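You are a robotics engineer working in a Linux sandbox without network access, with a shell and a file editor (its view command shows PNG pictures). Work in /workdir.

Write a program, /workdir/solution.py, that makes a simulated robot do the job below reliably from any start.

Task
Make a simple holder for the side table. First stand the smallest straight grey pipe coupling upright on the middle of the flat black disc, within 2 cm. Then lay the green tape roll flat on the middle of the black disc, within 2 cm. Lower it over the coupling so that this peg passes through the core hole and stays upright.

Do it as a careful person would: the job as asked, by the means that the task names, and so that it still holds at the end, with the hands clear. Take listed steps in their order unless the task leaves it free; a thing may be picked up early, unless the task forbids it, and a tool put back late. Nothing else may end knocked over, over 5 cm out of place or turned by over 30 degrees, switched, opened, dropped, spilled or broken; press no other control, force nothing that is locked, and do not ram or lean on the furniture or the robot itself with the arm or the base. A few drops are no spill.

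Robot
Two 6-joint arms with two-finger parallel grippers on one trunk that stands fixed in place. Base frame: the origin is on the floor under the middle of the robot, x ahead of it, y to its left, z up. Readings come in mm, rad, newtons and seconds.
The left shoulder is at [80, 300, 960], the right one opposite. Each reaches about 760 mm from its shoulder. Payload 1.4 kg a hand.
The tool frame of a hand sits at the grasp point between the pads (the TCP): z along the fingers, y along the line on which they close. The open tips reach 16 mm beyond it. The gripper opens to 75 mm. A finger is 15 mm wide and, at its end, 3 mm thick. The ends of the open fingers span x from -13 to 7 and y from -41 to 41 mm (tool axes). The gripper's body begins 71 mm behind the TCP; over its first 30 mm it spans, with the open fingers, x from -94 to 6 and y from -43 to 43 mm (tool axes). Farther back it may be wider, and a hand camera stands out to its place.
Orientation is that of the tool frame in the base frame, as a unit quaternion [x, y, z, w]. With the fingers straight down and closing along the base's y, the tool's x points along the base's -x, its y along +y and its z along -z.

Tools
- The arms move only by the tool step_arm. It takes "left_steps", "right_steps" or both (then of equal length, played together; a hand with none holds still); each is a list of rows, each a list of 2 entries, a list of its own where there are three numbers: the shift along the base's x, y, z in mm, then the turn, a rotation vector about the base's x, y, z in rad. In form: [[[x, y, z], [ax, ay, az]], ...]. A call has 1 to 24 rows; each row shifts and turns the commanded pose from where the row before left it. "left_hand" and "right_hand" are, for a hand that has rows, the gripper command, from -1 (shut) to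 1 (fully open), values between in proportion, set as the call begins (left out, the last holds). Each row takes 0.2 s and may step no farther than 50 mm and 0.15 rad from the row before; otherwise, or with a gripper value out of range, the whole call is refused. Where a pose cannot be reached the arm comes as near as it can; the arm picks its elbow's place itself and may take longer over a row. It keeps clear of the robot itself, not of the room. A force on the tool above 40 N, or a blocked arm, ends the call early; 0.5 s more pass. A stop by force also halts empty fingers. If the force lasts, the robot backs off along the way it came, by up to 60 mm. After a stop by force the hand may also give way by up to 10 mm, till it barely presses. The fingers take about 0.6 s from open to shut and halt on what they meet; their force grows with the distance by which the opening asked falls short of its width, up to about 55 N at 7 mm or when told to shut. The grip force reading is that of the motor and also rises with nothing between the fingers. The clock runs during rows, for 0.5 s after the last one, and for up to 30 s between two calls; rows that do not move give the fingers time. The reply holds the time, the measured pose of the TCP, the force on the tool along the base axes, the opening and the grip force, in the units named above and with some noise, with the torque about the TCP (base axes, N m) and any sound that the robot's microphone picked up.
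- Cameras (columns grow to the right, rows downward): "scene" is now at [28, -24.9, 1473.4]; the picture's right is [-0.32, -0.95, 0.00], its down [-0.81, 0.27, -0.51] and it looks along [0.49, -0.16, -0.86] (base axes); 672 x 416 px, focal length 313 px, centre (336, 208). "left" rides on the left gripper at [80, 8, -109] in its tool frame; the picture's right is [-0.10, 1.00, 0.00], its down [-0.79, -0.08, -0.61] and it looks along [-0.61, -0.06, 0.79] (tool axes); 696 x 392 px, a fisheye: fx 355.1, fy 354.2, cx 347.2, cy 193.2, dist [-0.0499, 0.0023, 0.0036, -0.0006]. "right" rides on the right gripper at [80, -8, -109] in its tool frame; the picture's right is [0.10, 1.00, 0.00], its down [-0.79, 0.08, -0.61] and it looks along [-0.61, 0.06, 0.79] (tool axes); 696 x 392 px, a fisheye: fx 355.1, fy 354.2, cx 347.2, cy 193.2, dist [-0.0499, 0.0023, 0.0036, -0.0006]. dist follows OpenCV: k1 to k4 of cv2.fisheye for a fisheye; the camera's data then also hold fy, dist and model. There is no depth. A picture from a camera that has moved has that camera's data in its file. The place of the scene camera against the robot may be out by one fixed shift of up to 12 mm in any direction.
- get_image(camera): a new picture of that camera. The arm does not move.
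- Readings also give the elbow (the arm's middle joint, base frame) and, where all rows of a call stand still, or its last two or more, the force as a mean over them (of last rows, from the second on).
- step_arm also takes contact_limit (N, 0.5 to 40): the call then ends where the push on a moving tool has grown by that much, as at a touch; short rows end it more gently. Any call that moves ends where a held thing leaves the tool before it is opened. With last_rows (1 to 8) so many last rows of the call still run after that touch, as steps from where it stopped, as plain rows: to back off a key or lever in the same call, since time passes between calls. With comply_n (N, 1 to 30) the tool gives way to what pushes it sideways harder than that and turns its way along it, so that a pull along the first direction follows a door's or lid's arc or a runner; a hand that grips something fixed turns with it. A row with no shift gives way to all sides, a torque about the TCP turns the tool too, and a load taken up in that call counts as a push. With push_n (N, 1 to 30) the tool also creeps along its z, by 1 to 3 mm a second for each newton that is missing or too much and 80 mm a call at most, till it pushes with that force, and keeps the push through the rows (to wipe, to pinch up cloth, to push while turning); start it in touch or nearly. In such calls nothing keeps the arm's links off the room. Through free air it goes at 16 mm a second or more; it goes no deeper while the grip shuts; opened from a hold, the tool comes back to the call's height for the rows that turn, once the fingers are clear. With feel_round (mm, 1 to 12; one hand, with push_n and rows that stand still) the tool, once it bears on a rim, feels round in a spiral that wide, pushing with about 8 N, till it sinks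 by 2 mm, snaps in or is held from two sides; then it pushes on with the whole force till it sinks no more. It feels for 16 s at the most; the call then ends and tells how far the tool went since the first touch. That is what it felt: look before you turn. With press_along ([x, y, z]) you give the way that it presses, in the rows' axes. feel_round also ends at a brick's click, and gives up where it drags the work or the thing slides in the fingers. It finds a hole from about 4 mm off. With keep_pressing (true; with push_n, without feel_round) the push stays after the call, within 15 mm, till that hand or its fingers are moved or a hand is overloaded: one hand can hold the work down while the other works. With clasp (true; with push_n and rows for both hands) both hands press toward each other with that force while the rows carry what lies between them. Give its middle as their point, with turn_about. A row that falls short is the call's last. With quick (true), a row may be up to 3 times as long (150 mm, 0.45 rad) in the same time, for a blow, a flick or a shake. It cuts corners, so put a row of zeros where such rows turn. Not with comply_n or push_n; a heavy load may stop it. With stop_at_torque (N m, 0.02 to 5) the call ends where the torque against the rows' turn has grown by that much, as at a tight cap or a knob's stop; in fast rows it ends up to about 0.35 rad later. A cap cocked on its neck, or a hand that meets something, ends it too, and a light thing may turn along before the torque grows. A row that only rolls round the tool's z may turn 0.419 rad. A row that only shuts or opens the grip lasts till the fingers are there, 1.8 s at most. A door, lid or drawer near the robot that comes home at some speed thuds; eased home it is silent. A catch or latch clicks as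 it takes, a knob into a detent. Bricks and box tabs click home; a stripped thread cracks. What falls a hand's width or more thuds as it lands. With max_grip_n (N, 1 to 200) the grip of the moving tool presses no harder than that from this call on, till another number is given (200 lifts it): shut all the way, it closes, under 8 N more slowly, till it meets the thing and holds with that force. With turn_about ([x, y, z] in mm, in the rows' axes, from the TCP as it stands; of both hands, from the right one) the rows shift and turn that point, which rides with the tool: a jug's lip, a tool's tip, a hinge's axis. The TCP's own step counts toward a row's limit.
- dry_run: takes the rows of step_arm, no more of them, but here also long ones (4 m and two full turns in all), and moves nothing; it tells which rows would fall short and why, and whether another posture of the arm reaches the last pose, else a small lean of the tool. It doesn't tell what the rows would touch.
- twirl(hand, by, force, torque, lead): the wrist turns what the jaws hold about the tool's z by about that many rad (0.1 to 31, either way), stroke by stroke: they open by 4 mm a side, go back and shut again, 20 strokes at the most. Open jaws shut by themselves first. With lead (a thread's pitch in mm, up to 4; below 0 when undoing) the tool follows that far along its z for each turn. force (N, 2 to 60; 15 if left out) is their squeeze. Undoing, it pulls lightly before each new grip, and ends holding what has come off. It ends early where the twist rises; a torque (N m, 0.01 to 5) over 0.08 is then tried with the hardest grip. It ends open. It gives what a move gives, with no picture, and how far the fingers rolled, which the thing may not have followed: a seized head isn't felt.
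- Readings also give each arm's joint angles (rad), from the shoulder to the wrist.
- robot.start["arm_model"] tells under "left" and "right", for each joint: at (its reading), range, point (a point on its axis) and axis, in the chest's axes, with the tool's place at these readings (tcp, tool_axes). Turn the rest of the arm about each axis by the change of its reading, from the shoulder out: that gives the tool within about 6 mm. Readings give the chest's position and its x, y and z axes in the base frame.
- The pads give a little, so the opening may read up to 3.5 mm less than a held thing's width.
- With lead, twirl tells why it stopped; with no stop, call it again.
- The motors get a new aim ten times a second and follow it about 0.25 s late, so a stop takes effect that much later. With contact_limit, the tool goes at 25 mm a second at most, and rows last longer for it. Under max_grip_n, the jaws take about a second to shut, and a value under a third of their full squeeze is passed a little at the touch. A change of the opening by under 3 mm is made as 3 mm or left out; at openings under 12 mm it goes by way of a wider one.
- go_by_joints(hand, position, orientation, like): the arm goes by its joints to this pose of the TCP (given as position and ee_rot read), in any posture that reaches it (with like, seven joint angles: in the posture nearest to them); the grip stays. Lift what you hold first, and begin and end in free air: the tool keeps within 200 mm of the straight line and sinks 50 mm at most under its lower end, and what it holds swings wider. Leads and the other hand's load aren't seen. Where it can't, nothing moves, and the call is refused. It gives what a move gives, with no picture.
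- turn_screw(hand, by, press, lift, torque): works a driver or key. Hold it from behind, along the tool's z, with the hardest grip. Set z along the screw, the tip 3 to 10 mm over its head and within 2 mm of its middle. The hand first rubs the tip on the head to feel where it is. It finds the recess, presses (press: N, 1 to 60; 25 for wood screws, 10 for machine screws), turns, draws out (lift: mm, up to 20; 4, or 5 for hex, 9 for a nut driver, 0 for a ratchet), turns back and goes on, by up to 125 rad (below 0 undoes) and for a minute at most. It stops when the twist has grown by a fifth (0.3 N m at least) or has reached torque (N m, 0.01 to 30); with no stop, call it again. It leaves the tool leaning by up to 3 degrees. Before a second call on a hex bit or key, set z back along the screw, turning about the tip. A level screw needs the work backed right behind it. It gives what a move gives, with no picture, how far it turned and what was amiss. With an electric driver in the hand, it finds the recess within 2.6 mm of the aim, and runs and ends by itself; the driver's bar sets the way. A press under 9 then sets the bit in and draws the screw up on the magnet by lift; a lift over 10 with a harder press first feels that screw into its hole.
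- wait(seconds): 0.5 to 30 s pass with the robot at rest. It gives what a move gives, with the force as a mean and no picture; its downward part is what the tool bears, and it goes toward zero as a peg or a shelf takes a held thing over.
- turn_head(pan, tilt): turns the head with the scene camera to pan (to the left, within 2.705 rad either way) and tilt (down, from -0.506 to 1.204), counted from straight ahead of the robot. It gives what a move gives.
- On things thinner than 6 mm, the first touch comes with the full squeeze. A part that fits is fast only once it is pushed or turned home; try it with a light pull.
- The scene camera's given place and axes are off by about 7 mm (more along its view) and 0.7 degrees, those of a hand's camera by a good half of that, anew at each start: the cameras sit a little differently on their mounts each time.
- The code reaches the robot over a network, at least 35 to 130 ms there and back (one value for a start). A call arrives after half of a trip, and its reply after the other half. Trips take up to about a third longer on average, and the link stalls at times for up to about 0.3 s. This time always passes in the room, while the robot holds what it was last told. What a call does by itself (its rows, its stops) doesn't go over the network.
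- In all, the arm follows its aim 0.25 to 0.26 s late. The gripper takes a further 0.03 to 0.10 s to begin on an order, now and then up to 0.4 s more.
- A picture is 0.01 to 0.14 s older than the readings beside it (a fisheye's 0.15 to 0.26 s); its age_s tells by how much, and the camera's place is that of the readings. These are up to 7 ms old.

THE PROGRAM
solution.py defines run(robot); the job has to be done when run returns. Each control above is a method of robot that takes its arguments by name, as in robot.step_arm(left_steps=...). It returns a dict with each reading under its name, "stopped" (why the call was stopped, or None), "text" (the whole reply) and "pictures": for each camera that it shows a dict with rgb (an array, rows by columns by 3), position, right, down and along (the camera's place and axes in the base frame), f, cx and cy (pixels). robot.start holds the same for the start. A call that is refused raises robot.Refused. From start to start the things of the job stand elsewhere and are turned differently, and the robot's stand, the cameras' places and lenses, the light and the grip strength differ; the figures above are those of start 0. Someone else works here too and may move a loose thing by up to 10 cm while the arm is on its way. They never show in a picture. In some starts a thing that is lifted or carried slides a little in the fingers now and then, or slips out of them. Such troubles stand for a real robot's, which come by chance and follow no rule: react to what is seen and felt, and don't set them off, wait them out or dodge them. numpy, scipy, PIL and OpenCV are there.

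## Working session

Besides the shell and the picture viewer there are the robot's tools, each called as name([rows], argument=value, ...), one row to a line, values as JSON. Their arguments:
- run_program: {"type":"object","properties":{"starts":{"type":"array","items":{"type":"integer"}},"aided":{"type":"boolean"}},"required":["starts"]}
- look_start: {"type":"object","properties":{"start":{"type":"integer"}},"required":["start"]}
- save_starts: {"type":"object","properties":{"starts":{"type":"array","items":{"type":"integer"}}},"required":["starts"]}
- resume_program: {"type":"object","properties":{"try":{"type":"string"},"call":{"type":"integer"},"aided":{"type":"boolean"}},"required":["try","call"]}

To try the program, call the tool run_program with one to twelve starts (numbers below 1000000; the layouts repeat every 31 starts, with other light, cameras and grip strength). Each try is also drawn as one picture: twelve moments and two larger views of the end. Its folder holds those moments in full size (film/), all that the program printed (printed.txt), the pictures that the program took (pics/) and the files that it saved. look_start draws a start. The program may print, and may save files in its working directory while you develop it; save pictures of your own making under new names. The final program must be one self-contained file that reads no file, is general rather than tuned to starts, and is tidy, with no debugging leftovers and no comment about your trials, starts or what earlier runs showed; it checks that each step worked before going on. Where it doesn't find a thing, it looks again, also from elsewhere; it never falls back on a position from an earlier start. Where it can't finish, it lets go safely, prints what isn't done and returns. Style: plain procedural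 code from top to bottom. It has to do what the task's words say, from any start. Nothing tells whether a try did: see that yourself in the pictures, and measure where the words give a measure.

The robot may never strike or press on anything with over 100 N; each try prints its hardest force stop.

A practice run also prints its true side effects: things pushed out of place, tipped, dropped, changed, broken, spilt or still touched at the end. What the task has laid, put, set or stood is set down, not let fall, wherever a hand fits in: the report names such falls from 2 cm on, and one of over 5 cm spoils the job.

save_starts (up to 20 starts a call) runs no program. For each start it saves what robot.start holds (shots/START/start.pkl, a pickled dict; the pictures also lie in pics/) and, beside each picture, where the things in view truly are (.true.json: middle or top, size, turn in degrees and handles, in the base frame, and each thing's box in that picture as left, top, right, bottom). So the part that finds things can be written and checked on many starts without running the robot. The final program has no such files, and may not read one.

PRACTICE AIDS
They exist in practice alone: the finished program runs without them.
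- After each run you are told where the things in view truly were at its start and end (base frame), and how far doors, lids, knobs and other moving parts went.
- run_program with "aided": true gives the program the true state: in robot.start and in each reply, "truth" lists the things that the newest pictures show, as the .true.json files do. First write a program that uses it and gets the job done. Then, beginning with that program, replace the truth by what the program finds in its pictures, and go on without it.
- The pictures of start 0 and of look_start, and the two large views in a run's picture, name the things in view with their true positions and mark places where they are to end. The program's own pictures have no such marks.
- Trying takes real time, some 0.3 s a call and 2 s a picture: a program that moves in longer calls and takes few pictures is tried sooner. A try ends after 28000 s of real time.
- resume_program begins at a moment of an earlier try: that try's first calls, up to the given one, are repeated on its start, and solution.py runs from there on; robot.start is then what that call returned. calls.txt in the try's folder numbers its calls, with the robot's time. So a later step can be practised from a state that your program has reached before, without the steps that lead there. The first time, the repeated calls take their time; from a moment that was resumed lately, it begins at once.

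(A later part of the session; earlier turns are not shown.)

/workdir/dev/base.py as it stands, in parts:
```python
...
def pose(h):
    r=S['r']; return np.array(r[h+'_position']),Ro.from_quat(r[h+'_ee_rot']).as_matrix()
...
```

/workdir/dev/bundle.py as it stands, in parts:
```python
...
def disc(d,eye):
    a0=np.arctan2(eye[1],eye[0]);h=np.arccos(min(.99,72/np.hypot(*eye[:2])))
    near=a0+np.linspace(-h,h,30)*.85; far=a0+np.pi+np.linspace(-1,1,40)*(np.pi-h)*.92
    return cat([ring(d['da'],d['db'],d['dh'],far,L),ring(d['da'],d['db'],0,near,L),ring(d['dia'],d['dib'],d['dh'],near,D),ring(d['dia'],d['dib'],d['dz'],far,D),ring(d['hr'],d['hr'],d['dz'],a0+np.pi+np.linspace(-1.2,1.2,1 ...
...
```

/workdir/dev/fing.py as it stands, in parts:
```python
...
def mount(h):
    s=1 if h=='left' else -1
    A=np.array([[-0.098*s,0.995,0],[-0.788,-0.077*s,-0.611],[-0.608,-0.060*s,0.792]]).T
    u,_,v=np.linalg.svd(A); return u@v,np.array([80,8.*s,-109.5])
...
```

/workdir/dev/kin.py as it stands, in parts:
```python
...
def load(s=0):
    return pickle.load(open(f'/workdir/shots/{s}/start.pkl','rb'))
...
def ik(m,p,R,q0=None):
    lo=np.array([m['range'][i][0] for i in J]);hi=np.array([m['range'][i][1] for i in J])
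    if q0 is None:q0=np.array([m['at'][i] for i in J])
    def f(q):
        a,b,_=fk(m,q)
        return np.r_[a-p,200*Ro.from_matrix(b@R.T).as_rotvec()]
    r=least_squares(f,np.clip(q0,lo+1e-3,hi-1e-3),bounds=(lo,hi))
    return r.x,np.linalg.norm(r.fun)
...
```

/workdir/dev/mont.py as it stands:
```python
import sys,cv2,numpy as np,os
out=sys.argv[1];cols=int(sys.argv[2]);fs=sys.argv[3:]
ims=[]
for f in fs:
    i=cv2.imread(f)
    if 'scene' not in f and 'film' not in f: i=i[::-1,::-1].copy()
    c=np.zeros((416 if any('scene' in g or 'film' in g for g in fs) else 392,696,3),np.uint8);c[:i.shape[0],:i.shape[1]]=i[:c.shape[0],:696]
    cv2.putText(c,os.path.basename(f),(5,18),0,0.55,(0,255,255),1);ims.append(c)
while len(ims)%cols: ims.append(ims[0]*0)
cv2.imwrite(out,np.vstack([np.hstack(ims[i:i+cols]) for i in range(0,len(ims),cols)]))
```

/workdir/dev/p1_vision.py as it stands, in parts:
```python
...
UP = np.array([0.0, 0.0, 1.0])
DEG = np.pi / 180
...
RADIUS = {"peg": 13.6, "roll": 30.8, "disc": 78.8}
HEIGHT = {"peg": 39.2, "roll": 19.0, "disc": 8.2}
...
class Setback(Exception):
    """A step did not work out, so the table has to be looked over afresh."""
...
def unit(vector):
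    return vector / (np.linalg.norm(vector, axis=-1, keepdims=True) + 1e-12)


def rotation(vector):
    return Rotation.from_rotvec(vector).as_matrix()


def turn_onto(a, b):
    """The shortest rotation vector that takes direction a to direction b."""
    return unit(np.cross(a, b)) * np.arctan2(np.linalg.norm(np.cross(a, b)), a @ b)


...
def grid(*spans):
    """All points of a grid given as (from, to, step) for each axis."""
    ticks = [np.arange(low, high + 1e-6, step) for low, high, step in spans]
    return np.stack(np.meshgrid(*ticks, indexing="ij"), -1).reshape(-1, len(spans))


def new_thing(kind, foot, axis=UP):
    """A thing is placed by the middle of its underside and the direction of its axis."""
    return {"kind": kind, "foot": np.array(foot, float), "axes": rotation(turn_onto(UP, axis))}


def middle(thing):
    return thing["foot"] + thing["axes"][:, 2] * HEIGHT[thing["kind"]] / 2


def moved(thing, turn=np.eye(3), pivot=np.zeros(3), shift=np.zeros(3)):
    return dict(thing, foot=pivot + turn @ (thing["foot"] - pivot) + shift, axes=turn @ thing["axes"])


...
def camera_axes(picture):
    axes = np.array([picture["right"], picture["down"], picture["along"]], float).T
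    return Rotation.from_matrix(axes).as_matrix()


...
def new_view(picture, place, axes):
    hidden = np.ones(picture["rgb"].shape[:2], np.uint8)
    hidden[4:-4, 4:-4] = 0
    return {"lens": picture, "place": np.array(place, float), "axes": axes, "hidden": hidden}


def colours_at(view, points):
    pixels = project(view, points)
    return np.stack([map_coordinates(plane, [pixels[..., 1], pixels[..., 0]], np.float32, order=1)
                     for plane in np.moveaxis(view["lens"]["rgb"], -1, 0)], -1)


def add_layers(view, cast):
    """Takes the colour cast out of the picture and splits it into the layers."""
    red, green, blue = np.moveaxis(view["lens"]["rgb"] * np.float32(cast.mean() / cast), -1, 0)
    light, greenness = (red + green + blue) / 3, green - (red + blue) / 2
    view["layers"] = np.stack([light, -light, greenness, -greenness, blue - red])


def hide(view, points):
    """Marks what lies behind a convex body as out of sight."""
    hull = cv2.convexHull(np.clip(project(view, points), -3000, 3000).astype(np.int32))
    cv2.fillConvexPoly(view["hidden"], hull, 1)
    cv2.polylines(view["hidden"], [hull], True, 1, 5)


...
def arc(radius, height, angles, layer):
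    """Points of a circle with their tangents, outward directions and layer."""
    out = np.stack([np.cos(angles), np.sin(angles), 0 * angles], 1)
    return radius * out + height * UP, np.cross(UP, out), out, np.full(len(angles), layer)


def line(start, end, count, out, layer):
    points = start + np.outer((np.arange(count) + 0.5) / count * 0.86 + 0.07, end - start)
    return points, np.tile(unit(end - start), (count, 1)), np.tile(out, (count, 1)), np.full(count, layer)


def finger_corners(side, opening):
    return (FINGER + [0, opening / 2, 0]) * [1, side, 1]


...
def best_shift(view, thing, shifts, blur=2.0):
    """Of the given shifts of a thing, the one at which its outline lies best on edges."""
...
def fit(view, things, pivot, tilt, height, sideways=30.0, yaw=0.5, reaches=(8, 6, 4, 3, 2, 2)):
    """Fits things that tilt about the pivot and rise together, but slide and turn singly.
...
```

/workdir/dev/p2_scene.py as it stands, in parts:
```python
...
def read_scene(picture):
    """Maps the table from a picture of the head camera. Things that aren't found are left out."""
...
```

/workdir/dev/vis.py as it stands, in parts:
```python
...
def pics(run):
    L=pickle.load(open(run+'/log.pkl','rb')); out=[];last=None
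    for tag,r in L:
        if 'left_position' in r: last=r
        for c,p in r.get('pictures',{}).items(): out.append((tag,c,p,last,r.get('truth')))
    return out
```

```bash
cd /workdir/dev; cat > /tmp/a.py <<'E'
import pickle,numpy as np,json,sys
sys.path.insert(0,'/workdir/dev')
from kin import *
np.set_printoptions(suppress=True,linewidth=220,precision=1)
m={'at':[0]*7,'range':[[-3,3]]*7}
for s in(2,4):
  L=pickle.load(open(f'/workdir/runs/004_start{s}/log.pkl','rb'))
  m=L[0][1]['arm_model']['right'];q=None;last=None;on=False;rows=[]
  for tag,r in L:
    if 'cmd' in r and r['h']=='right':
        c,R=r['cmd']['right'];p=np.array(r['right_position']);Q=Ro.from_quat(r['right_ee_rot']).as_matrix()
        if c[0]==750 and c[2]==960: on=True
        if on and c[0]==720: break
        if on: rows.append((c,R,p,Q))
  off=np.array([-10.3 if s==2 else -9.0,12.5 if s==2 else 11.2,-.5]);Ro_=Ro.from_rotvec(np.radians([0,0.1,0.7])).as_matrix()
  q1=q2=None;last=None
  for i,(c,R,p,Q) in enumerate(rows):
    q1,_=ik(m,c+off,Ro_@R,q1);q2,_=ik(m,p,Q,q2)
    if (i<32 or 58<i<108 or i>134) and last is not None: print(s,i,(c-last[0]),'dp',p-last[1],'dq',1000*(q1-last[2])[:4],'lag',1000*(q1-q2)[:4])
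    last=c,p,q1
E
python3 /tmp/a.py | awk '$1==2'
```

```text
2 1 [ 0.  0. -3.] dp [ 1.1 -0.7 -3.3] dq [  0.  -15.2  42.5 -27.2] lag [  1.1 -92.3 153.8 -99.1]
2 2 [ 0.  0. -3.] dp [2.6 1.2 8.9] dq [  0.  -11.3  34.5 -23.2] lag [ -0.3 -38.4  71.9 -39.8]
2 3 [ 0.  0. -3.] dp [-1.1  0.3 -4.5] dq [ -0.   -8.9  29.6 -20.7] lag [ -0.8 -25.   42.2 -27.9]
2 4 [ 0.  0. -3.] dp [-0.3  0.   0.4] dq [  0.   -7.2  26.2 -19. ] lag [ -0.9 -14.5  31.9 -23.8]
2 5 [ 0.  0. -3.] dp [ 0.1 -0.5  0.3] dq [ -0.   -6.   23.7 -17.7] lag [ -0.1 -22.6  61.  -44.7]
2 6 [ 0.  0. -3.] dp [ 0.8  0.2 -1.5] dq [  0.   -5.   21.7 -16.7] lag [ -0.3  -8.   31.5 -19.9]
2 7 [ 0.  0. -3.] dp [ 0.2 -0.1  0.8] dq [ -0.   -4.1  20.  -15.9] lag [ -0.2  -7.6  43.3 -28.6]
2 8 [ 0.  0. -3.] dp [-0.3  0.  -2.5] dq [  0.   -3.4  18.6 -15.2] lag [ -0.3   2.5  23.8 -16.5]
2 9 [ 0.  0. -3.] dp [ 0.3  0.2 -1.9] dq [  0.   -2.8  17.4 -14.6] lag [ -0.5  -1.1  35.  -24.2]
2 10 [ 0.  0. -3.] dp [-0.4 -0.2 -4.2] dq [ -0.   -2.3  16.4 -14.1] lag [ -0.2   0.4  29.3 -22.6]
2 11 [1. 0. 0.] dp [0.4 0.2 0. ] dq [ -0.    9.7 -18.7   9. ] lag [ -0.5   6.   18.6 -17.4]
2 12 [1. 0. 0.] dp [1.7 0.2 0.8] dq [ -0.   10.1 -19.7   9.5] lag [ -1.    2.4  26.8 -19.4]
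2 13 [1. 0. 0.] dp [1.3 0.  0.1] dq [ -0.   10.7 -20.7  10.1] lag [ -0.9   4.   22.2 -13.7]
2 14 [1. 0. 0.] dp [0. 0. 0.] dq [ -0.   11.3 -22.   10.7] lag [-0.9 15.3  0.2 -2.9]
2 15 [1. 0. 0.] dp [ 2.3 -0.8 -0.3] dq [ -0.   12.1 -23.6  11.5] lag [  0.4  -1.   30.7 -17.2]
2 16 [-1.  0.  0.] dp [-0.5  0.8 -0.8] dq [  0.  -12.1  23.6 -11.5] lag [ -0.8  -5.   35.3 -17.8]
2 17 [-1.  0.  0.] dp [-1.4  0.  -3.1] dq [  0.  -11.3  22.  -10.7] lag [-0.9 -0.7 16.4 -5.9]
2 18 [-1.  0.  0.] dp [-1.7 -0.1 -6. ] dq [  0.  -10.7  20.7 -10.1] lag [ -0.7  -9.7  18.1 -10.3]
2 19 [-1.  0.  0.] dp [0. 0. 0.] dq [  0.  -10.1  19.7  -9.5] lag [ -0.6 -19.9  37.8 -19.8]
2 20 [-1.  0.  0.] dp [-1.9 -0.3 -4. ] dq [ 0.  -9.7 18.7 -9. ] lag [ -0.1 -14.9  15.3  -6.7]
2 21 [-1.  0.  0.] dp [-1.2  0.4 -1.3] dq [ 0.  -9.3 17.9 -8.6] lag [ -0.8 -22.9  29.9 -19.5]
2 22 [-1.  0.  0.] dp [-1.5  0.  -1.7] dq [ 0.  -8.9 17.2 -8.3] lag [ -0.8 -21.4  21.8 -15.7]
2 23 [-1.  0.  0.] dp [-1.  -0.5  0.2] dq [ 0.  -8.6 16.6 -7.9] lag [  0.  -21.   21.7 -16. ]
2 24 [-1.  0.  0.] dp [-0.8  0.7 -0.5] dq [ 0.  -8.4 16.  -7.6] lag [ -1.2 -22.3  22.2 -15.1]
2 25 [-1.  0.  0.] dp [-0.7 -1.1  0. ] dq [ 0.  -8.1 15.5 -7.4] lag [  0.8 -24.2  25.9 -16.9]
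2 26 [1. 0. 0.] dp [0.2 0.4 0. ] dq [ -0.    8.1 -15.5   7.4] lag [  0.  -20.6  20.2 -16.6]
2 27 [1. 0. 0.] dp [0.2 0.1 0.2] dq [ -0.    8.4 -16.    7.6] lag [ -0.2 -11.3   2.   -5.9]
2 28 [1. 0. 0.] dp [ 1.8 -0.2  5.6] dq [ -0.    8.6 -16.6   7.9] lag [ 0.2 -6.5  9.  -8.7]
2 29 [1. 0. 0.] dp [1.  0.2 2. ] dq [ -0.    8.9 -17.2   8.3] lag [-0.2 -3.4  9.  -9.2]
2 30 [1. 0. 0.] dp [1.3 0.4 4.7] dq [ -0.    9.3 -17.9   8.6] lag [-1.   5.7  3.9 -4.3]
2 31 [0. 1. 0.] dp [0.8 0.8 2.5] dq [ 1.8  0.2 -0.4  0.2] lag [ -0.7  -1.1  25.7 -17.6]
2 59 [0. 0. 3.] dp [-0.2 -0.4  0.3] dq [ -0.    2.3 -16.4  14.1] lag [  1.6  -3.   19.1 -10.8]
2 60 [0. 0. 3.] dp [0.2 0.3 2.1] dq [  0.    2.8 -17.4  14.6] lag [ 1.1 -4.7 19.  -8.9]
2 61 [0. 0. 3.] dp [0.6 0.  3.3] dq [ -0.    3.4 -18.6  15.2] lag [  1.1  -8.8  26.9 -11. ]
2 62 [0. 0. 3.] dp [-0.8  0.   1.5] dq [ -0.    4.1 -20.   15.9] lag [  1.3 -12.3  32.2 -19. ]
2 63 [0. 0. 3.] dp [0.4 0.5 3.3] dq [  0.    5.  -21.7  16.7] lag [  0.3 -15.1  37.7 -19.9]
2 64 [0. 0. 3.] dp [0.5 0.  3.5] dq [  0.    6.  -23.7  17.7] lag [  0.3 -26.3  61.9 -32.9]
2 65 [0. 0. 3.] dp [-0.7 -0.1 -0.7] dq [  0.    7.2 -26.2  19. ] lag [  0.6 -11.6  19.3  -6.8]
2 66 [0. 0. 3.] dp [ 0.8 -0.1  3.6] dq [ -0.    8.9 -29.6  20.7] lag [  0.8 -23.1  43.2 -17.5]
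2 67 [ 0.  0. -3.] dp [-1.4  0.1 -4.9] dq [  0.   -8.9  29.6 -20.7] lag [  0.4 -21.4  38.4 -23.3]
2 68 [ 0.  0. -3.] dp [-0.2 -0.3 -1.7] dq [ -0.   -7.2  26.2 -19. ] lag [  1.1 -12.2  23.5 -14.9]
2 69 [ 0.  0. -3.] dp [-0.3  0.  -2.2] dq [  0.   -6.   23.7 -17.7] lag [  1.1  -9.   20.6 -15.1]
2 70 [ 0.  0. -3.] dp [0.5 0.4 0.8] dq [ -0.   -5.   21.7 -16.7] lag [  0.4 -10.8  36.  -24.3]
2 71 [ 0.  0. -3.] dp [ 0.8 -0.1 -0.9] dq [ -0.   -4.1  20.  -15.9] lag [  0.6  -5.8  29.7 -15.8]
2 72 [ 0.  0. -3.] dp [ 0.   0.1 -0.7] dq [ -0.   -3.4  18.6 -15.2] lag [  0.4  -8.2  43.3 -27.1]
2 73 [ 0.  0. -3.] dp [-1.   0.2 -7. ] dq [  0.   -2.8  17.4 -14.6] lag [  0.   -5.7  27.6 -21. ]
2 74 [ 0.  0. -3.] dp [ 1.1 -0.2  0.9] dq [  0.   -2.3  16.4 -14.1] lag [  0.4  -8.2  43.5 -28.2]
2 75 [-130.    0.   30.] dp [-128.7   -2.1   18.6] dq [   4.2 -273.8  164.2  528.5] lag [ 4.6 -6.7 -2.6 13.9]
2 76 [ 0.  0. -3.] dp [-1.4  0.8 -2.6] dq [  0.   -3.6  18.4 -14.8] lag [  3.7 -11.4  10.3  -2.6]
2 77 [ 0.  0. -3.] dp [-1.1  0.4 -4.3] dq [  0.   -3.2  17.7 -14.5] lag [ 2.2 -9.9  4.  -2.2]
2 78 [ 0.  0. -3.] dp [ 0.6  0.  -0.7] dq [  0.   -2.8  17.  -14.2] lag [  2.2 -15.2  22.3 -14.7]
2 79 [ 0.  0. -3.] dp [-0.3  0.1 -4.6] dq [ -0.   -2.5  16.4 -13.9] lag [  2.  -11.8   9.8  -5.6]
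2 80 [ 0.  0. -3.] dp [-0.2  0.  -3.3] dq [  0.   -2.2  15.8 -13.6] lag [  2.7 -11.1   7.6  -4.6]
2 81 [ 0.  0. -3.] dp [ 0.7  0.1 -1.2] dq [ -0.   -1.9  15.3 -13.4] lag [  1.8 -10.2  11.6  -5.1]
2 82 [ 0.  0. -3.] dp [-0.3 -0.2 -3.1] dq [ -0.   -1.6  14.8 -13.2] lag [  2.2 -11.   13.3  -7.9]
2 83 [ 0.  0. -3.] dp [-0.3  0.  -4.4] dq [  0.   -1.4  14.3 -13. ] lag [  2.9 -11.9  10.3  -6.4]
2 84 [ 0.  0. -3.] dp [ 0.1  0.1 -2.9] dq [ -0.   -1.1  13.9 -12.8] lag [  2.7 -11.8  10.3  -6. ]
2 85 [ 0.  0. -3.] dp [-0.6 -0.1 -2.7] dq [  0.   -0.9  13.5 -12.6] lag [  2.9 -11.8  12.2 -10.4]
2 86 [1. 0. 0.] dp [ 0.1 -0.1  0. ] dq [ -0.    5.7 -10.    4.3] lag [ 3.  -6.6  3.2 -6.6]
2 87 [1. 0. 0.] dp [0.  0.  0.1] dq [ -0.    5.8 -10.1   4.3] lag [ 3.  -0.9 -6.4 -2.6]
2 88 [1. 0. 0.] dp [1.1 0.6 1.3] dq [ -0.    5.8 -10.2   4.4] lag [  1.7   6.6 -16.7   6.4]
2 89 [1. 0. 0.] dp [ 1.5 -0.3  2.4] dq [ -0.    5.9 -10.4   4.5] lag [  2.3  11.6 -18.2   9.3]
2 90 [1. 0. 0.] dp [1.9 0.1 2.7] dq [ -0.    6.  -10.6   4.6] lag [  2.1  16.7 -19.4  13.7]
2 91 [-1.  0.  0.] dp [ 0.3 -0.4  0.6] dq [ 0.  -6.  10.6 -4.6] lag [ 3.   8.8 -3.1  5.2]
2 92 [-1.  0.  0.] dp [-0.1  0.5  0. ] dq [ 0.  -5.9 10.4 -4.5] lag [2.  3.4 6.4 1.1]
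2 93 [-1.  0.  0.] dp [-1.1  0.  -1.7] dq [ 0.  -5.8 10.2 -4.4] lag [ 2.  -0.6  8.  -0.4]
2 94 [-1.  0.  0.] dp [-2.2 -0.4 -3.3] dq [ 0.  -5.8 10.1 -4.3] lag [ 2.1 -4.3  4.6 -2.1]
2 95 [-1.  0.  0.] dp [-1.4 -0.1 -2. ] dq [ 0.  -5.7 10.  -4.3] lag [ 3.  -6.5  1.9 -0.9]
2 96 [-1.  0.  0.] dp [-1.1  0.3 -0.9] dq [ 0.  -5.6  9.8 -4.2] lag [ 2.4 -8.3  2.1 -1.3]
2 97 [-1.  0.  0.] dp [-0.9  0.  -0.4] dq [ 0.  -5.6  9.7 -4.1] lag [ 2.5 -9.5  2.7 -1.3]
2 98 [-1.  0.  0.] dp [-1.3  0.1 -0.1] dq [ 0.  -5.5  9.6 -4.1] lag [ 2.2 -7.8 -0.7  0.4]
2 99 [-1.  0.  0.] dp [0.  0.  0.1] dq [ 0.  -5.5  9.5 -4. ] lag [  2.3 -13.3   9.2  -4. ]
2 100 [-1.  0.  0.] dp [-1.7  0.4  0.8] dq [ 0.  -5.4  9.4 -3.9] lag [ 0.8 -8.9  4.6 -3.2]
2 101 [1. 0. 0.] dp [ 0.  -0.2 -0.2] dq [-0.   5.4 -9.4  3.9] lag [ 1.8 -4.1 -4.3  0.4]
2 102 [1. 0. 0.] dp [ 0.2 -0.1  0.1] dq [-0.   5.5 -9.5  4. ] lag [  2.    0.3 -11.5   3.2]
2 103 [1. 0. 0.] dp [0.  0.  0.1] dq [-0.   5.5 -9.6  4.1] lag [  1.9   5.8 -20.7   6.8]
2 104 [1. 0. 0.] dp [3.1 0.2 4.1] dq [-0.   5.6 -9.7  4.1] lag [  1.6   7.2 -10.6   6.1]
2 105 [1. 0. 0.] dp [1.5 0.  2.6] dq [-0.   5.6 -9.8  4.2] lag [  1.5  14.4 -15.9  12.4]
2 106 [0. 1. 0.] dp [0.  0.2 0.1] dq [ 2.   0.1 -0.3  0.1] lag [  3.1  14.5 -15.7  12.1]
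2 107 [0. 1. 0.] dp [-0.1  1.2  0.3] dq [ 2.   0.2 -0.3  0.1] lag [  2.7  15.  -15.3  11.3]
2 135 [0. 0. 3.] dp [-0.1  0.1  3. ] dq [ -0.    1.1 -13.9  12.8] lag [  4.   12.4 -15.   11.6]
2 136 [0. 0. 3.] dp [ 0.4 -0.1  2.6] dq [  0.    1.4 -14.3  13. ] lag [  4.2  13.  -18.2  16.2]
2 137 [0. 0. 3.] dp [0.1 0.2 3.8] dq [  0.    1.6 -14.8  13.2] lag [  3.8  14.7 -18.8  17. ]
2 138 [0. 0. 3.] dp [0.2 0.  4.2] dq [  0.    1.9 -15.3  13.4] lag [  3.8  12.8 -10.8  10.8]
2 139 [0. 0. 3.] dp [ 0.1 -0.1  3.4] dq [ -0.    2.2 -15.8  13.6] lag [ 4.1 11.9 -7.5  8.5]
2 140 [0. 0. 3.] dp [-0.6  0.1  2.5] dq [ -0.    2.5 -16.4  13.9] lag [  3.8  16.  -16.8  13.6]
2 141 [0. 0. 3.] dp [0.5 0.2 3.7] dq [  0.    2.8 -17.   14.2] lag [  3.4  16.  -14.9  14.3]
2 142 [ 0.  0. -3.] dp [ 0.   0.1 -0.1] dq [ -0.   -2.8  17.  -14.2] lag [ 3.2 13.3  1.5  0.5]
2 143 [ 0.  0. -3.] dp [ 0.4 -0.2 -1.3] dq [  0.   -2.5  16.4 -13.9] lag [ 3.6 12.4  9.1 -4.3]
2 144 [ 0.  0. -3.] dp [-1.   0.  -4.4] dq [  0.   -2.2  15.8 -13.6] lag [ 3.6 13.7  2.9 -3.8]
2 145 [ 0.  0. -3.] dp [ 0.5  0.1 -3.5] dq [ -0.   -1.9  15.3 -13.4] lag [ 3.4 14.  -0.4  1.1]
2 146 [ 0.  0. -3.] dp [ 0.4  0.2 -2. ] dq [ -0.   -1.6  14.8 -13.2] lag [ 3.  11.3  8.4 -4.9]
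2 147 [ 0.  0. -3.] dp [ 0.5  0.3 -2.6] dq [ -0.   -1.4  14.3 -13. ] lag [ 2.5  9.2 13.4 -7.2]
2 148 [ 0.  0. -3.] dp [-0.8 -0.3 -5.2] dq [  0.   -1.1  13.9 -12.8] lag [ 3.1  9.3  6.  -4.4]
2 149 [ 0.  0. -3.] dp [-0.3  0.1 -4.1] dq [ -0.   -0.9  13.5 -12.6] lag [ 2.9  9.1  2.7 -2.8]
```

```bash
cd /workdir/dev; ls ../runs/003_start2/pics | grep png | tr '\n' ' '; python3 mont.py /tmp/m.png 3 $(ls ../runs/003_start2/pics/*.png | grep -v scene | sed -n '3,14p'); python3 -c "
import cv2;i=cv2.imread('/tmp/m.png');cv2.imwrite('/tmp/m.png',cv2.resize(i,None,fx=.75,fy=.75,interpolation=cv2.INTER_AREA))"
```

```text
000_left.png 000_right.png 000_scene.png 003_scene.png 006_right.png 010_right.png 013_right.png 017_right.png 023_left.png 026_left.png 030_left.png 031_scene.png 036_left.png 039_left.png 043_left.png 049_left.png 050_scene.png 053_right.png 056_left.png 057_right.png 
```

View /tmp/m.png

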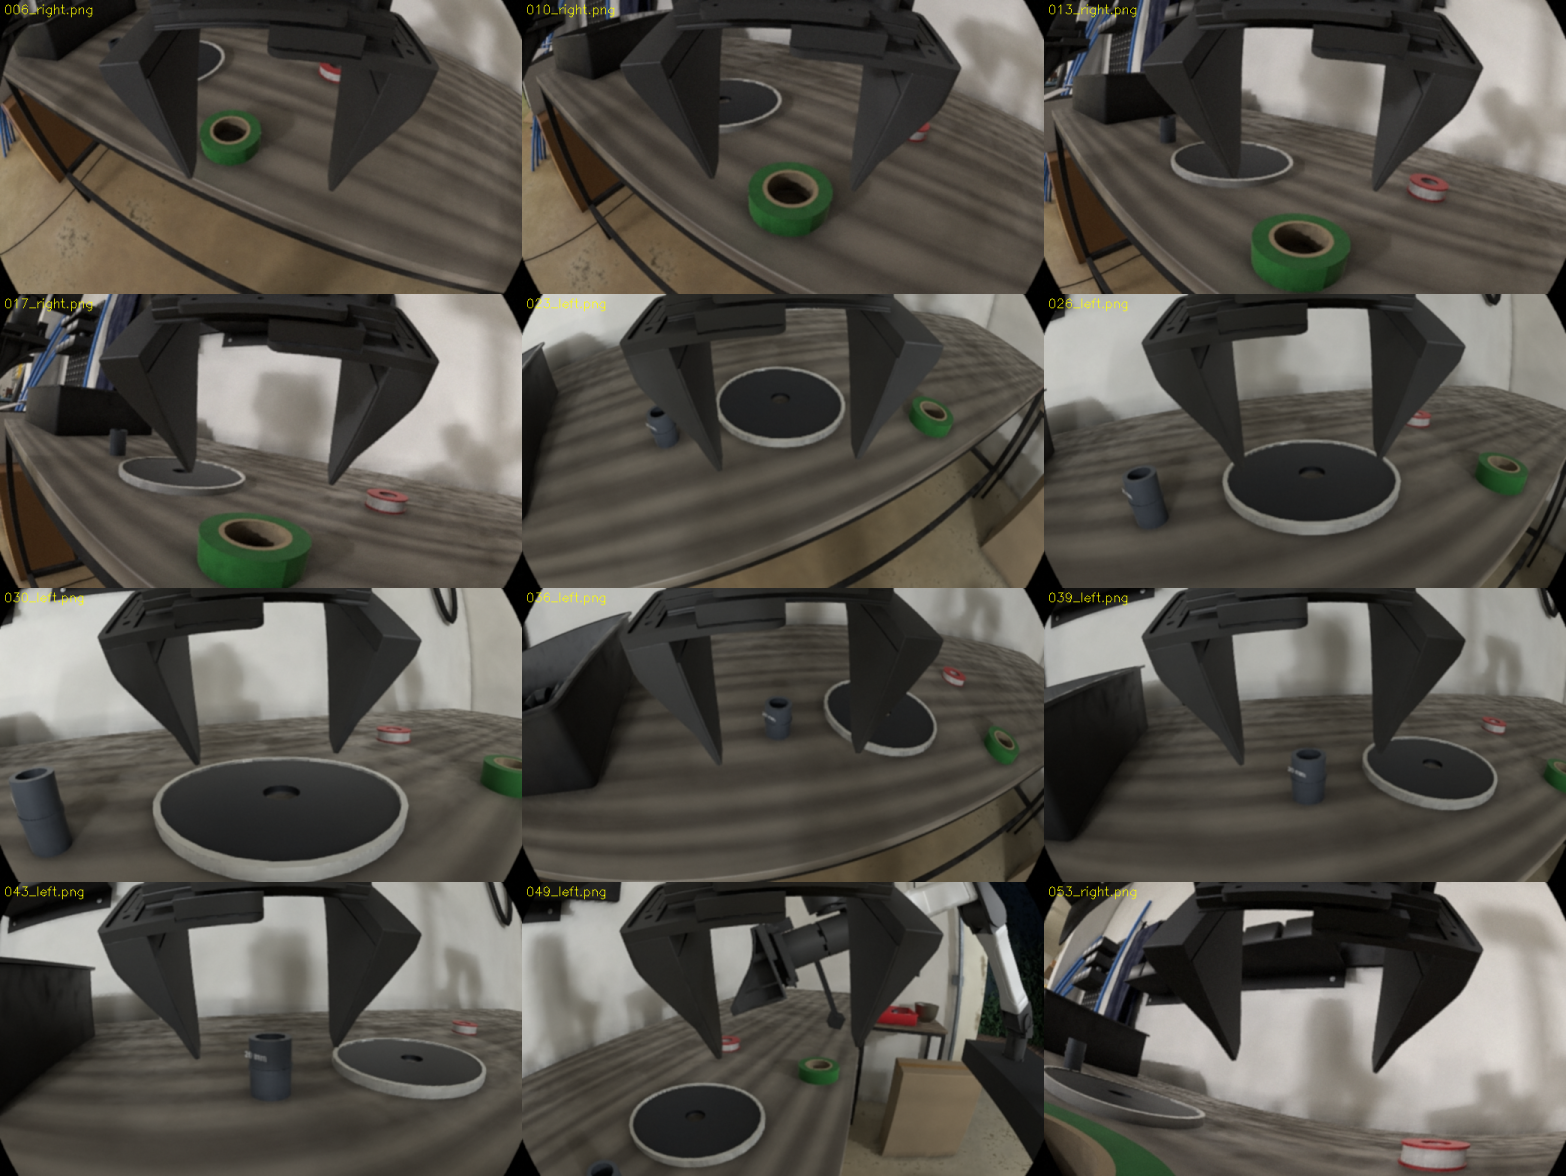

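```bash
cd /workdir/dev; cat > p3_arms.py <<'E'
# ---------------------------------------------------------------- the arms

SHOULDER, SHOULDER_OFFSET = np.array([60.0, 300.0, 960.0]), 20.0
WRIST, WRIST_LINK, FULL_STRETCH = np.array([-44.0, 0.0, -166.4]), 74.0, 516.0
TCP, GRIP_POINT = np.zeros(3), np.array([3.0, 0.0, 9.0])
FULL_OPENING = 75.0


def tool_axes(heading, tilt):
    """Fingers that point along the heading, tilted up from straight down, and close level."""
    angles = np.stack(np.broadcast_arrays(heading, -tilt), -1)
    return Rotation.from_euler("ZY", angles).as_matrix() * [-1, 1, -1]


def turn_between(axes, wanted):
    return Rotation.from_matrix(wanted @ axes.T).as_rotvec()


def bearing(hand, point):
    return np.arctan2(point[1] - hand["shoulder"][1], point[0] - hand["shoulder"][0])


def slack(hand, position, axes):
    """How much farther the arm could stretch than it has to for this pose."""
    axes = axes @ hand["lean"].T
    wrist = position + axes @ WRIST - hand["shoulder"]
    out, fingers = unit(wrist * [1, 1, 0]), axes[..., 2]
    link = unit(out * (fingers * out).sum(-1, keepdims=True) + fingers * UP)
    return FULL_STRETCH - np.linalg.norm(wrist - WRIST_LINK * link - SHOULDER_OFFSET * out, axis=-1)


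def take_readings(hand, reply):
    side = hand["side"]
    hand["at"] = np.array(reply[side + "_position"], float)
    hand["axes"] = Rotation.from_quat(reply[side + "_ee_rot"]).as_matrix() @ hand["lean"]
    hand["opening"] = reply[side + "_grip_width"]


def step(hand, shift=np.zeros(3), turn=np.zeros(3), rest=1, **options):
    """Moves a hand in one call."""
    count = int(np.clip(np.ceil(max(np.linalg.norm(shift) / 25, np.linalg.norm(turn) / 0.1)), 1, 22))
    rows = [[(shift / count).tolist(), (turn / count).tolist()]] * count + [[[0, 0, 0], [0, 0, 0]]] * rest
    reply = hand["robot"].step_arm(**{hand["side"] + "_steps": rows}, **options)
    take_readings(hand, reply)
    if reply["stopped"]:
        raise Setback(f"the {hand['side']} hand was stopped: {reply['stopped']}")


def set_opening(hand, opening, **options):
    step(hand, rest=5, **{hand["side"] + "_hand": 2 * opening / FULL_OPENING - 1}, **options)


def way_to(hand, spot, target, axes):
    """The shift and turn that take a spot of the hand to the target.

    Where the arm is too short for that, the fingers are raised toward the level.
    """
    across = unit(np.cross(axes[:, 2], UP))
    for extra in np.arange(0, 12.1, 0.5) * DEG:
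        raised = rotation(extra * across) @ axes
        if slack(hand, target - raised @ spot, raised) > 5:
            break
    else:
        raise Setback(f"the {hand['side']} hand can't reach far enough")
    turn = turn_between(hand["axes"], raised)
    if np.linalg.norm(turn) < 1.5 * DEG and slack(hand, target - hand["axes"] @ spot, hand["axes"]) > 3:
        return target - hand["axes"] @ spot - hand["at"], np.zeros(3)
    return target - raised @ spot - hand["at"], turn


def move_to(hand, spot, target, axes, near=5.0):
    """The soft joints stop short, so the move is repeated until the readings agree."""
    for _ in range(5):
        shift, turn = way_to(hand, spot, target, axes)
        if np.linalg.norm(shift) < near and np.linalg.norm(turn) < 2.5 * DEG:
            return
        step(hand, shift, turn)


# ---------------------------------------------------------------- the hand cameras

def new_hand(robot, side):
    """ "lean" turns the read axes of the tool into its true ones; "load" is in the tool frame."""
    hand = {"robot": robot, "side": side, "lean": np.eye(3), "load": None, "fingers_seen": 0,
            "shoulder": SHOULDER * [1, 1 if side == "left" else -1, 1]}
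    take_readings(hand, robot.start)
    picture = robot.start["pictures"][side]
    hand["given_mount"] = (picture["position"] - hand["at"]) @ hand["axes"], hand["axes"].T @ camera_axes(picture)
    hand["mount"], hand["cast"] = hand["given_mount"], np.ones(3)
    measure_mount(hand, picture)
    return hand


def measure_mount(hand, picture):
    """Finds from the open fingers where the camera really sits, and its colour cast."""
    view = new_view(picture, *hand["given_mount"])
    add_layers(view, np.ones(3))
    fingers = dict(new_thing("fingers", TCP), opening=hand["opening"])
    fingers["foot"] += best_shift(view, fingers, grid(*[(-12, 12, 1.5)] * 3), blur=2.5)
    fingers, = fit(view, [fingers], view["place"], tilt=0.1 * DEG, height=2, sideways=2, yaw=0.1 * DEG)
    if fingers["hits"] > max(hand["fingers_seen"], 30):
        hand["fingers_seen"] = fingers["hits"]
        hand["mount"] = (view["place"] - fingers["foot"]) @ fingers["axes"], fingers["axes"].T @ view["axes"]
        faces = grid((-10, 0, 1), (-1, 1, 2), (-30, -10, 1)) * [1, hand["opening"] / 2 + 2, 1]
        hand["cast"] = colours_at(view, fingers["foot"] + faces).mean(0)


def take_picture(hand):
    """A picture of the hand's camera, taken once the arm has stopped creeping."""
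    place, axes = hand["given_mount"]
    for _ in range(3):
        picture = hand["robot"].get_image(camera=hand["side"])["pictures"][hand["side"]]
        read_axes, before = camera_axes(picture) @ axes.T, hand["at"]
        hand["at"], hand["axes"] = picture["position"] - read_axes @ place, read_axes @ hand["lean"]
        if np.linalg.norm(hand["at"] - before) < 1.2:
            break
    return picture


def from_tool(hand, thing):
    return moved(thing, hand["axes"], shift=hand["at"])


def to_tool(hand, thing):
    return moved(moved(thing, shift=-hand["at"]), hand["axes"].T)


def hull(thing):
    circle = arc(RADIUS[thing["kind"]], 0, np.arange(24) * 15 * DEG, 0)[0]
    return thing["foot"] + np.vstack([circle, circle + HEIGHT[thing["kind"]] * UP]) @ thing["axes"].T


def seek(view, thing, spread, rise, tilt=1 * DEG):
    """Finds a thing within spread (sideways) and rise (up or down) of its place, or gives None."""
    pitch = max(2.0, np.linalg.norm(thing["foot"] - view["place"]) / 70)
    for spread, pitch, blur in ((spread, pitch, 3.0), (1.5 * pitch, pitch / 2, 1.5)):
        heights = min(rise, spread) // pitch * pitch
        shifts = grid((-spread, spread, pitch), (-spread, spread, pitch), (-heights, heights, max(pitch, heights / 3)))
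        thing = moved(thing, shift=best_shift(view, thing, shifts, blur))
    for _ in range(2 if tilt > 2 * DEG else 1):
        thing, = fit(view, [thing], middle(thing), tilt, max(rise, 0.5))
    return thing if thing["share"] > 0.55 and thing["hits"] >= 18 else None


def look(hand, picture=None):
    """A view from the hand. It also measures anew how the load sits in the fingers."""
    place, axes = hand["mount"]
    view = new_view(picture or take_picture(hand), hand["at"] + hand["axes"] @ place, hand["axes"] @ axes)
    add_layers(view, hand["cast"])
    if hand["load"]:
        load = seek(view, from_tool(hand, hand["load"]), 12, 12, tilt=10 * DEG)
        if load is None:
            raise Setback(f"the {hand['load']['kind']} isn't seen in the fingers")
        hand["load"] = to_tool(hand, load)
        hide(view, hull(load))
    for side in (1, -1):
        hide(view, hand["at"] + finger_corners(side, hand["opening"]) @ hand["axes"].T)
    return view


def find_disc(hand, view, disc, spread, tilt):
    """Finds the disc. As it lies level, it also tells how the hand really leans."""
    found = seek(view, disc, spread, min(spread, 24), tilt)
    if found is None:
        return None
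    righting = rotation(turn_onto(found["axes"][:, 2], UP))
    hand["lean"] = hand["lean"] @ hand["axes"].T @ righting @ hand["axes"]
    hand["axes"] = righting @ hand["axes"]
    view["place"], view["axes"] = hand["at"] + righting @ (view["place"] - hand["at"]), righting @ view["axes"]
    return moved(found, righting, hand["at"])


E
cat > /tmp/t.py <<'E'
import sys;sys.path.insert(0,'/workdir/dev')
exec(''.join(open('/workdir/dev/'+f).read() for f in('p1_vision.py','p2_scene.py','p3_arms.py')))
import pickle,time
np.set_printoptions(suppress=True,linewidth=200,precision=1)
D=np.load('/workdir/dev/D.npy')
from fing import mount
class R:pass
k=0
for s in range(31):
    r=R();r.start=pickle.load(open(f'/workdir/shots/{s}/start.pkl','rb'))
    for side in('left','right'):
        t=time.time();h=new_hand(r,side)
        print(s,side,h['fingers_seen'],h['given_mount'][0],h['mount'][0]-mount(side)[1]-D[k,:3],np.round(h['cast']/h['cast'].mean()*100),h['cast'].mean().round(),'%.1f'%(time.time()-t));k+=1
E
python3 /tmp/t.py
```

```text
0 left 65 [  81.2    7.9 -109.6] [ 0.6 -0.8  0.4] [108. 100.  92.] 48.0 0.2
0 right 63 [  79.5   -8.  -109.6] [ 0.3 -0.1  0.3] [107. 101.  92.] 33.0 0.1
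1 left 66 [  81.5    7.4 -109.6] [ 0.3 -0.3  0.2] [103.  99.  98.] 36.0 0.1
1 right 61 [  79.5   -7.9 -109.9] [ 0.2  1.3 -0. ] [103.  98.  98.] 31.0 0.1
2 left 64 [  79.3    8.3 -109.6] [-0.5  0.7 -0. ] [104. 102.  94.] 38.0 0.1
2 right 60 [  80.6   -8.1 -109.6] [-0.1 -0.5  0.5] [105. 100.  95.] 39.0 0.1
3 left 65 [  80.3    6.4 -109. ] [0.1 0.3 0.3] [110. 100.  90.] 36.0 0.1
3 right 65 [  79.8   -7.4 -109.5] [0.4 1.1 0.7] [106. 100.  95.] 34.0 0.1
4 left 60 [  80.3    6.4 -109.3] [ 0.2 -0.8  0.2] [114.  99.  87.] 33.0 0.1
4 right 65 [  79.8   -7.4 -109.7] [-0.  -0.   0.1] [103. 100.  97.] 39.0 0.1
5 left 72 [  80.6    8.8 -109.3] [ 0.1 -0.   0. ] [103. 102.  95.] 40.0 0.1
5 right 61 [  80.2   -8.5 -109.9] [-0.4 -0.   0.5] [106. 101.  93.] 31.0 0.1
6 left 63 [  79.8    9.2 -109.4] [-0.3  0.6 -0.4] [105. 101.  94.] 37.0 0.1
6 right 69 [  80.6   -8.5 -110. ] [0.7 0.6 0.5] [104. 100.  97.] 32.0 0.1
7 left 65 [  79.3    6.9 -109.4] [0.3 1.  0.3] [115.  98.  87.] 38.0 0.1
7 right 63 [  80.2   -7.6 -110. ] [ 1.  -0.9  0.5] [110.  99.  92.] 34.0 0.1
8 left 76 [  80.2    9.4 -109.7] [-0.4 -0.1 -0.4] [106.  99.  95.] 48.0 0.1
8 right 66 [  80.3   -8.6 -110. ] [-0.   1.   0.1] [104.  99.  97.] 44.0 0.1
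9 left 63 [  81.     7.9 -109.6] [0.3 1.1 0.7] [104.  99.  97.] 41.0 0.1
9 right 55 [  76.4   -7.6 -105.5] [0.3 0.2 1.1] [ 99.  99. 102.] 31.0 0.1
10 left 63 [  80.8    8.3 -109.4] [ 0.1  0.5 -0.2] [101. 102.  97.] 50.0 0.1
10 right 59 [  79.6   -8.2 -109.5] [0.2 0.  0.1] [104. 102.  94.] 40.0 0.1
11 left 72 [  78.5    7.4 -109.5] [-0.  -0.4 -0.2] [104. 101.  95.] 40.0 0.1
11 right 68 [  80.2   -7.6 -109.9] [ 0.2  0.3 -0. ] [107. 100.  93.] 39.0 0.1
12 left 66 [  80.8    8.9 -109.7] [ 0.4 -0.6  0.4] [113. 100.  87.] 42.0 0.1
12 right 63 [  80.1   -8.2 -109.7] [-0.2  1.2  0.3] [107. 100.  93.] 37.0 0.1
13 left 71 [  80.1    9.4 -109.5] [-0.4  0.3 -0.3] [117. 100.  83.] 35.0 0.1
13 right 64 [  80.4   -8.6 -109.6] [0.6 0.8 0.3] [107. 100.  94.] 41.0 0.1
14 left 63 [  81.2    8.1 -109.7] [ 0.6 -0.8  0.4] [108. 100.  92.] 60.0 0.1
14 right 64 [  79.4   -8.  -109.7] [0.3 1.4 0.1] [108.  99.  94.] 48.0 0.1
15 left 71 [  79.2    7.4 -109.8] [-0.2  1.  -0. ] [115.  99.  86.] 38.0 0.1
15 right 69 [  80.3   -7.7 -109.6] [-0.1 -0.5 -0.3] [107. 101.  92.] 39.0 0.1
16 left 69 [  81.5    8.7 -109.5] [-0.4  0.6 -0.4] [107. 103.  90.] 40.0 0.1
16 right 61 [  79.6   -8.6 -109.7] [ 0.2  0.1 -0. ] [107. 102.  91.] 36.0 0.1
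17 left 70 [  79.2    6.4 -109.5] [-0.1  0.2  0. ] [104. 100.  96.] 52.0 0.1
17 right 65 [  80.3   -7.1 -109.9] [0.3 0.6 0.2] [109. 100.  91.] 45.0 0.1
18 left 69 [  81.5    7.5 -109.9] [ 0.1 -0.4  0.1] [104. 101.  95.] 37.0 0.1
18 right 69 [  77.2   -7.5 -107. ] [-0.9  0.2 -0.5] [104. 101.  95.] 35.0 0.1
19 left 74 [  79.7    6.  -109.6] [-0.  -0.3  0. ] [109. 101.  89.] 49.0 0.1
19 right 64 [  79.7   -7.3 -110. ] [0.3 0.8 0. ] [107. 101.  92.] 42.0 0.1
20 left 60 [  81.5    9.  -109.6] [-0.3 -0.6 -0. ] [105.  99.  96.] 40.0 0.1
20 right 62 [  79.9   -8.8 -109.8] [-0.4  0.2 -0.4] [100.  99. 101.] 42.0 0.1
21 left 65 [  80.6    6.6 -109.5] [-7.3 -0.7 -5.3] [106. 101.  93.] 41.0 0.1
21 right 60 [  80.    -7.4 -109.6] [0.9 1.3 0.7] [104.  99.  97.] 39.0 0.1
22 left 60 [  80.4    8.8 -109.4] [-0.8 -0.5 -0.7] [112. 100.  88.] 37.0 0.1
22 right 63 [  80.    -8.7 -109.7] [0.3 0.7 0.3] [110.  99.  91.] 40.0 0.1
23 left 67 [  79.3    8.9 -109.4] [-0.2  0.  -0.1] [102. 100.  97.] 57.0 0.1
23 right 58 [  80.4   -8.4 -109.9] [-0.4  0.1 -0.1] [104.  99.  97.] 40.0 0.1
24 left 66 [  78.6    7.9 -109.6] [ 0.8 -1.1  0.5] [105. 101.  94.] 45.0 0.1
24 right 65 [  80.6   -7.4 -110. ] [ 0.   0.7 -0.1] [106. 101.  94.] 35.0 0.1
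25 left 66 [  78.7    8.5 -109.5] [ 0.3 -0.4  0.4] [105. 101.  95.] 38.0 0.1
25 right 72 [  80.6   -7.9 -109.8] [-0.1 -0.  -0. ] [105. 100.  95.] 33.0 0.1
26 left 62 [  78.9    8.  -109.5] [-0.1  0.2 -0. ] [107. 100.  93.] 52.0 0.1
26 right 64 [  80.6   -8.  -109.7] [-0.1 -0.7  0.4] [106. 101.  93.] 30.0 0.1
27 left 70 [  81.6    7.5 -109.4] [ 0.2 -0.2  0.1] [106. 101.  93.] 41.0 0.1
27 right 66 [  79.4   -8.3 -110.1] [-0.2  0.5 -0.3] [105. 101.  94.] 34.0 0.1
28 left 63 [  79.7    9.  -109.8] [-0.2  0.2 -0. ] [107. 100.  93.] 44.0 0.1
28 right 68 [  81.4   -8.2 -109.1] [-0.3  0.1 -0.1] [105.  99.  96.] 33.0 0.1
29 left 54 [  80.1    9.5 -109.3] [-1.   0.8 -0.3] [113. 100.  87.] 40.0 0.1
29 right 67 [  80.3   -8.2 -109.5] [ 0.2  0.1 -0.1] [110. 101.  89.] 41.0 0.1
30 left 74 [  78.6    7.8 -109.8] [-0.3  0.1 -0.1] [110. 102.  88.] 40.0 0.1
30 right 61 [  80.7   -7.7 -109.6] [-0.4  0.7 -0.4] [109. 100.  91.] 52.0 0.1
```

```bash
cd /workdir/dev; cat > /tmp/t.py <<'E'
import sys;sys.path.insert(0,'/workdir/dev')
exec(''.join(open('/workdir/dev/'+f).read() for f in('p1_vision.py','p2_scene.py','p3_arms.py')))
import pickle,time,vis
np.set_printoptions(suppress=True,linewidth=200,precision=1)
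class R:pass
for run in('003_start2','004_start2','004_start4'):
  for tag,c,p,st,_ in vis.pics('/workdir/runs/'+run):
    if c=='scene' or st[c+'_grip_width']<74: continue
    r=R();r.start=dict(st,pictures={c:p})
    h=new_hand(r,c)
    print(run,c,tag,h['fingers_seen'],h['given_mount'][0],h['mount'][0],np.round(h['cast']/h['cast'].mean()*100),h['cast'].mean().round())
E
python3 /tmp/t.py
```

```text
003_start2 right start 60 [  80.6   -8.1 -109.6] [  75.6   -7.6 -107.8] [105. 100.  95.] 39.0
003_start2 left start 64 [  79.3    8.3 -109.6] [  83.5   11.4 -106.1] [104. 102.  94.] 38.0
003_start2 right img 77 [  80.6   -8.1 -109.7] [  75.9   -7.5 -108. ] [106. 101.  93.] 34.0
003_start2 right img 71 [  80.3   -7.7 -109.7] [  75.5   -7.4 -107.7] [103. 100.  97.] 39.0
003_start2 right img 68 [  80.2   -7.6 -109.9] [  75.8   -7.4 -108. ] [103. 100.  97.] 46.0
003_start2 right img 78 [  80.5   -8.1 -109.6] [  75.8   -7.7 -107.7] [103. 100.  97.] 47.0
003_start2 left img 62 [  79.8    8.8 -109.2] [  83.3   11.5 -106.5] [104. 102.  94.] 33.0
003_start2 left img 73 [  79.9    8.7 -109.2] [  83.3   11.4 -106.1] [103. 102.  95.] 38.0
003_start2 left img 86 [  79.8    8.9 -109.2] [  83.4   11.6 -106.1] [102. 101.  97.] 46.0
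003_start2 left img 59 [  79.6    8.6 -109.3] [  83.3   11.6 -106.2] [104. 102.  94.] 30.0
003_start2 left img 78 [  79.3    8.9 -109.3] [  83.3   11.5 -106.3] [103. 102.  96.] 35.0
003_start2 left img 87 [  79.7    8.8 -109.1] [  83.3   11.5 -106.1] [103. 101.  96.] 39.0
003_start2 left img 80 [  80.3    8.7 -110.1] [  83.4   11.4 -106.2] [105. 102.  93.] 32.0
003_start2 right img 76 [  79.9   -7.8 -109.9] [  75.8   -7.2 -107.7] [104. 100.  95.] 37.0
003_start2 left img 80 [  80.4    8.7 -110.1] [  83.4   11.5 -106.1] [105. 102.  93.] 29.0
003_start2 right img 77 [  79.9   -7.4 -110. ] [  75.6   -7.5 -107.9] [104. 100.  96.] 37.0
004_start2 right start 60 [  80.6   -8.1 -109.6] [  75.6   -7.6 -107.8] [105. 100.  95.] 39.0
004_start2 left start 64 [  79.3    8.3 -109.6] [  83.5   11.4 -106.1] [104. 102.  94.] 38.0
004_start2 left imgfinger 75 [  79.6    8.8 -109. ] [  83.4   11.5 -105.8] [102. 102.  96.] 40.0
004_start2 left imgfinger 76 [  79.7    8.6 -108.8] [  83.6   11.5 -105.9] [102. 102.  96.] 34.0
004_start2 right imgfinger 73 [  80.    -8.  -110.2] [  75.6   -7.6 -107.8] [105. 100.  94.] 35.0
004_start2 right imgfinger 72 [  80.2   -8.  -110.2] [  75.8   -7.6 -107.9] [105. 100.  95.] 38.0
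004_start2 left imgside 80 [  80.8    9.  -109.9] [  83.6   11.7 -106.1] [104. 103.  93.] 30.0
004_start2 left imgside 78 [  80.5    8.9 -110.1] [  83.4   11.7 -106.2] [105. 103.  92.] 23.0
004_start2 left imgside 78 [  80.5    8.9 -110.1] [  83.4   11.7 -106.3] [104. 103.  93.] 28.0
004_start4 right start 65 [  79.8   -7.4 -109.7] [  74.5   -6.4 -102.8] [103. 100.  97.] 39.0
004_start4 left start 60 [  80.3    6.4 -109.3] [  77.9    5.8 -104.9] [114.  99.  87.] 33.0
004_start4 left imgfinger 69 [  80.3    6.5 -109.5] [  77.9    6.  -104.4] [113. 100.  87.] 30.0
004_start4 left imgfinger 72 [  79.7    6.6 -109.8] [  77.9    6.  -104.6] [113. 100.  87.] 28.0
004_start4 right imgfinger 76 [  79.7   -7.4 -109. ] [  74.5   -6.1 -102.6] [103. 100.  96.] 36.0
004_start4 right imgfinger 76 [  79.6   -7.5 -109. ] [  74.5   -6.1 -102.6] [103. 100.  97.] 35.0
004_start4 left imgside 80 [  79.     7.4 -108.6] [  77.7    5.9 -104.9] [116. 100.  85.] 21.0
004_start4 left imgside 74 [  79.2    7.4 -108.5] [  77.9    6.  -104.7] [115.  99.  86.] 24.0
004_start4 left imgside 74 [  79.4    7.  -108.4] [  77.9    5.7 -104.7] [115. 100.  85.] 24.0
```

```bash
cd /workdir/dev; cat > /tmp/t.py <<'E'
import sys;sys.path.insert(0,'/workdir/dev')
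exec(''.join(open('/workdir/dev/'+f).read() for f in('p1_vision.py','p2_scene.py')))
import pickle
ims=[]
for s in(0,8,10,15,2,28):
    d=pickle.load(open(f'/workdir/shots/{s}/start.pkl','rb'));p=d['pictures']['scene']
    T=read_scene(p);v=new_view(p,p['position'],camera_axes(p))
    pts=grid((380,700,1),(-300,300,1),(T['top'],T['top'],1)).reshape(321,601,3)
    im=np.ascontiguousarray(colours_at(v,pts).astype(np.uint8)[...,::-1])
    for x in range(400,700,50): cv2.line(im,(0,x-380),(20,x-380),(0,255,255));cv2.putText(im,str(x),(22,x-376),0,.4,(0,255,255))
    cv2.line(im,(500,int(T['edge'])-380),(600,int(T['edge'])-380),(0,0,255));cv2.putText(im,str(s),(560,20),0,.6,(0,255,255))
    ims.append(im)
cv2.imwrite('/tmp/m.png',np.vstack([np.hstack(ims[i:i+2]) for i in(0,2,4)]))
E
python3 /tmp/t.py
```

```text
(no output)
```

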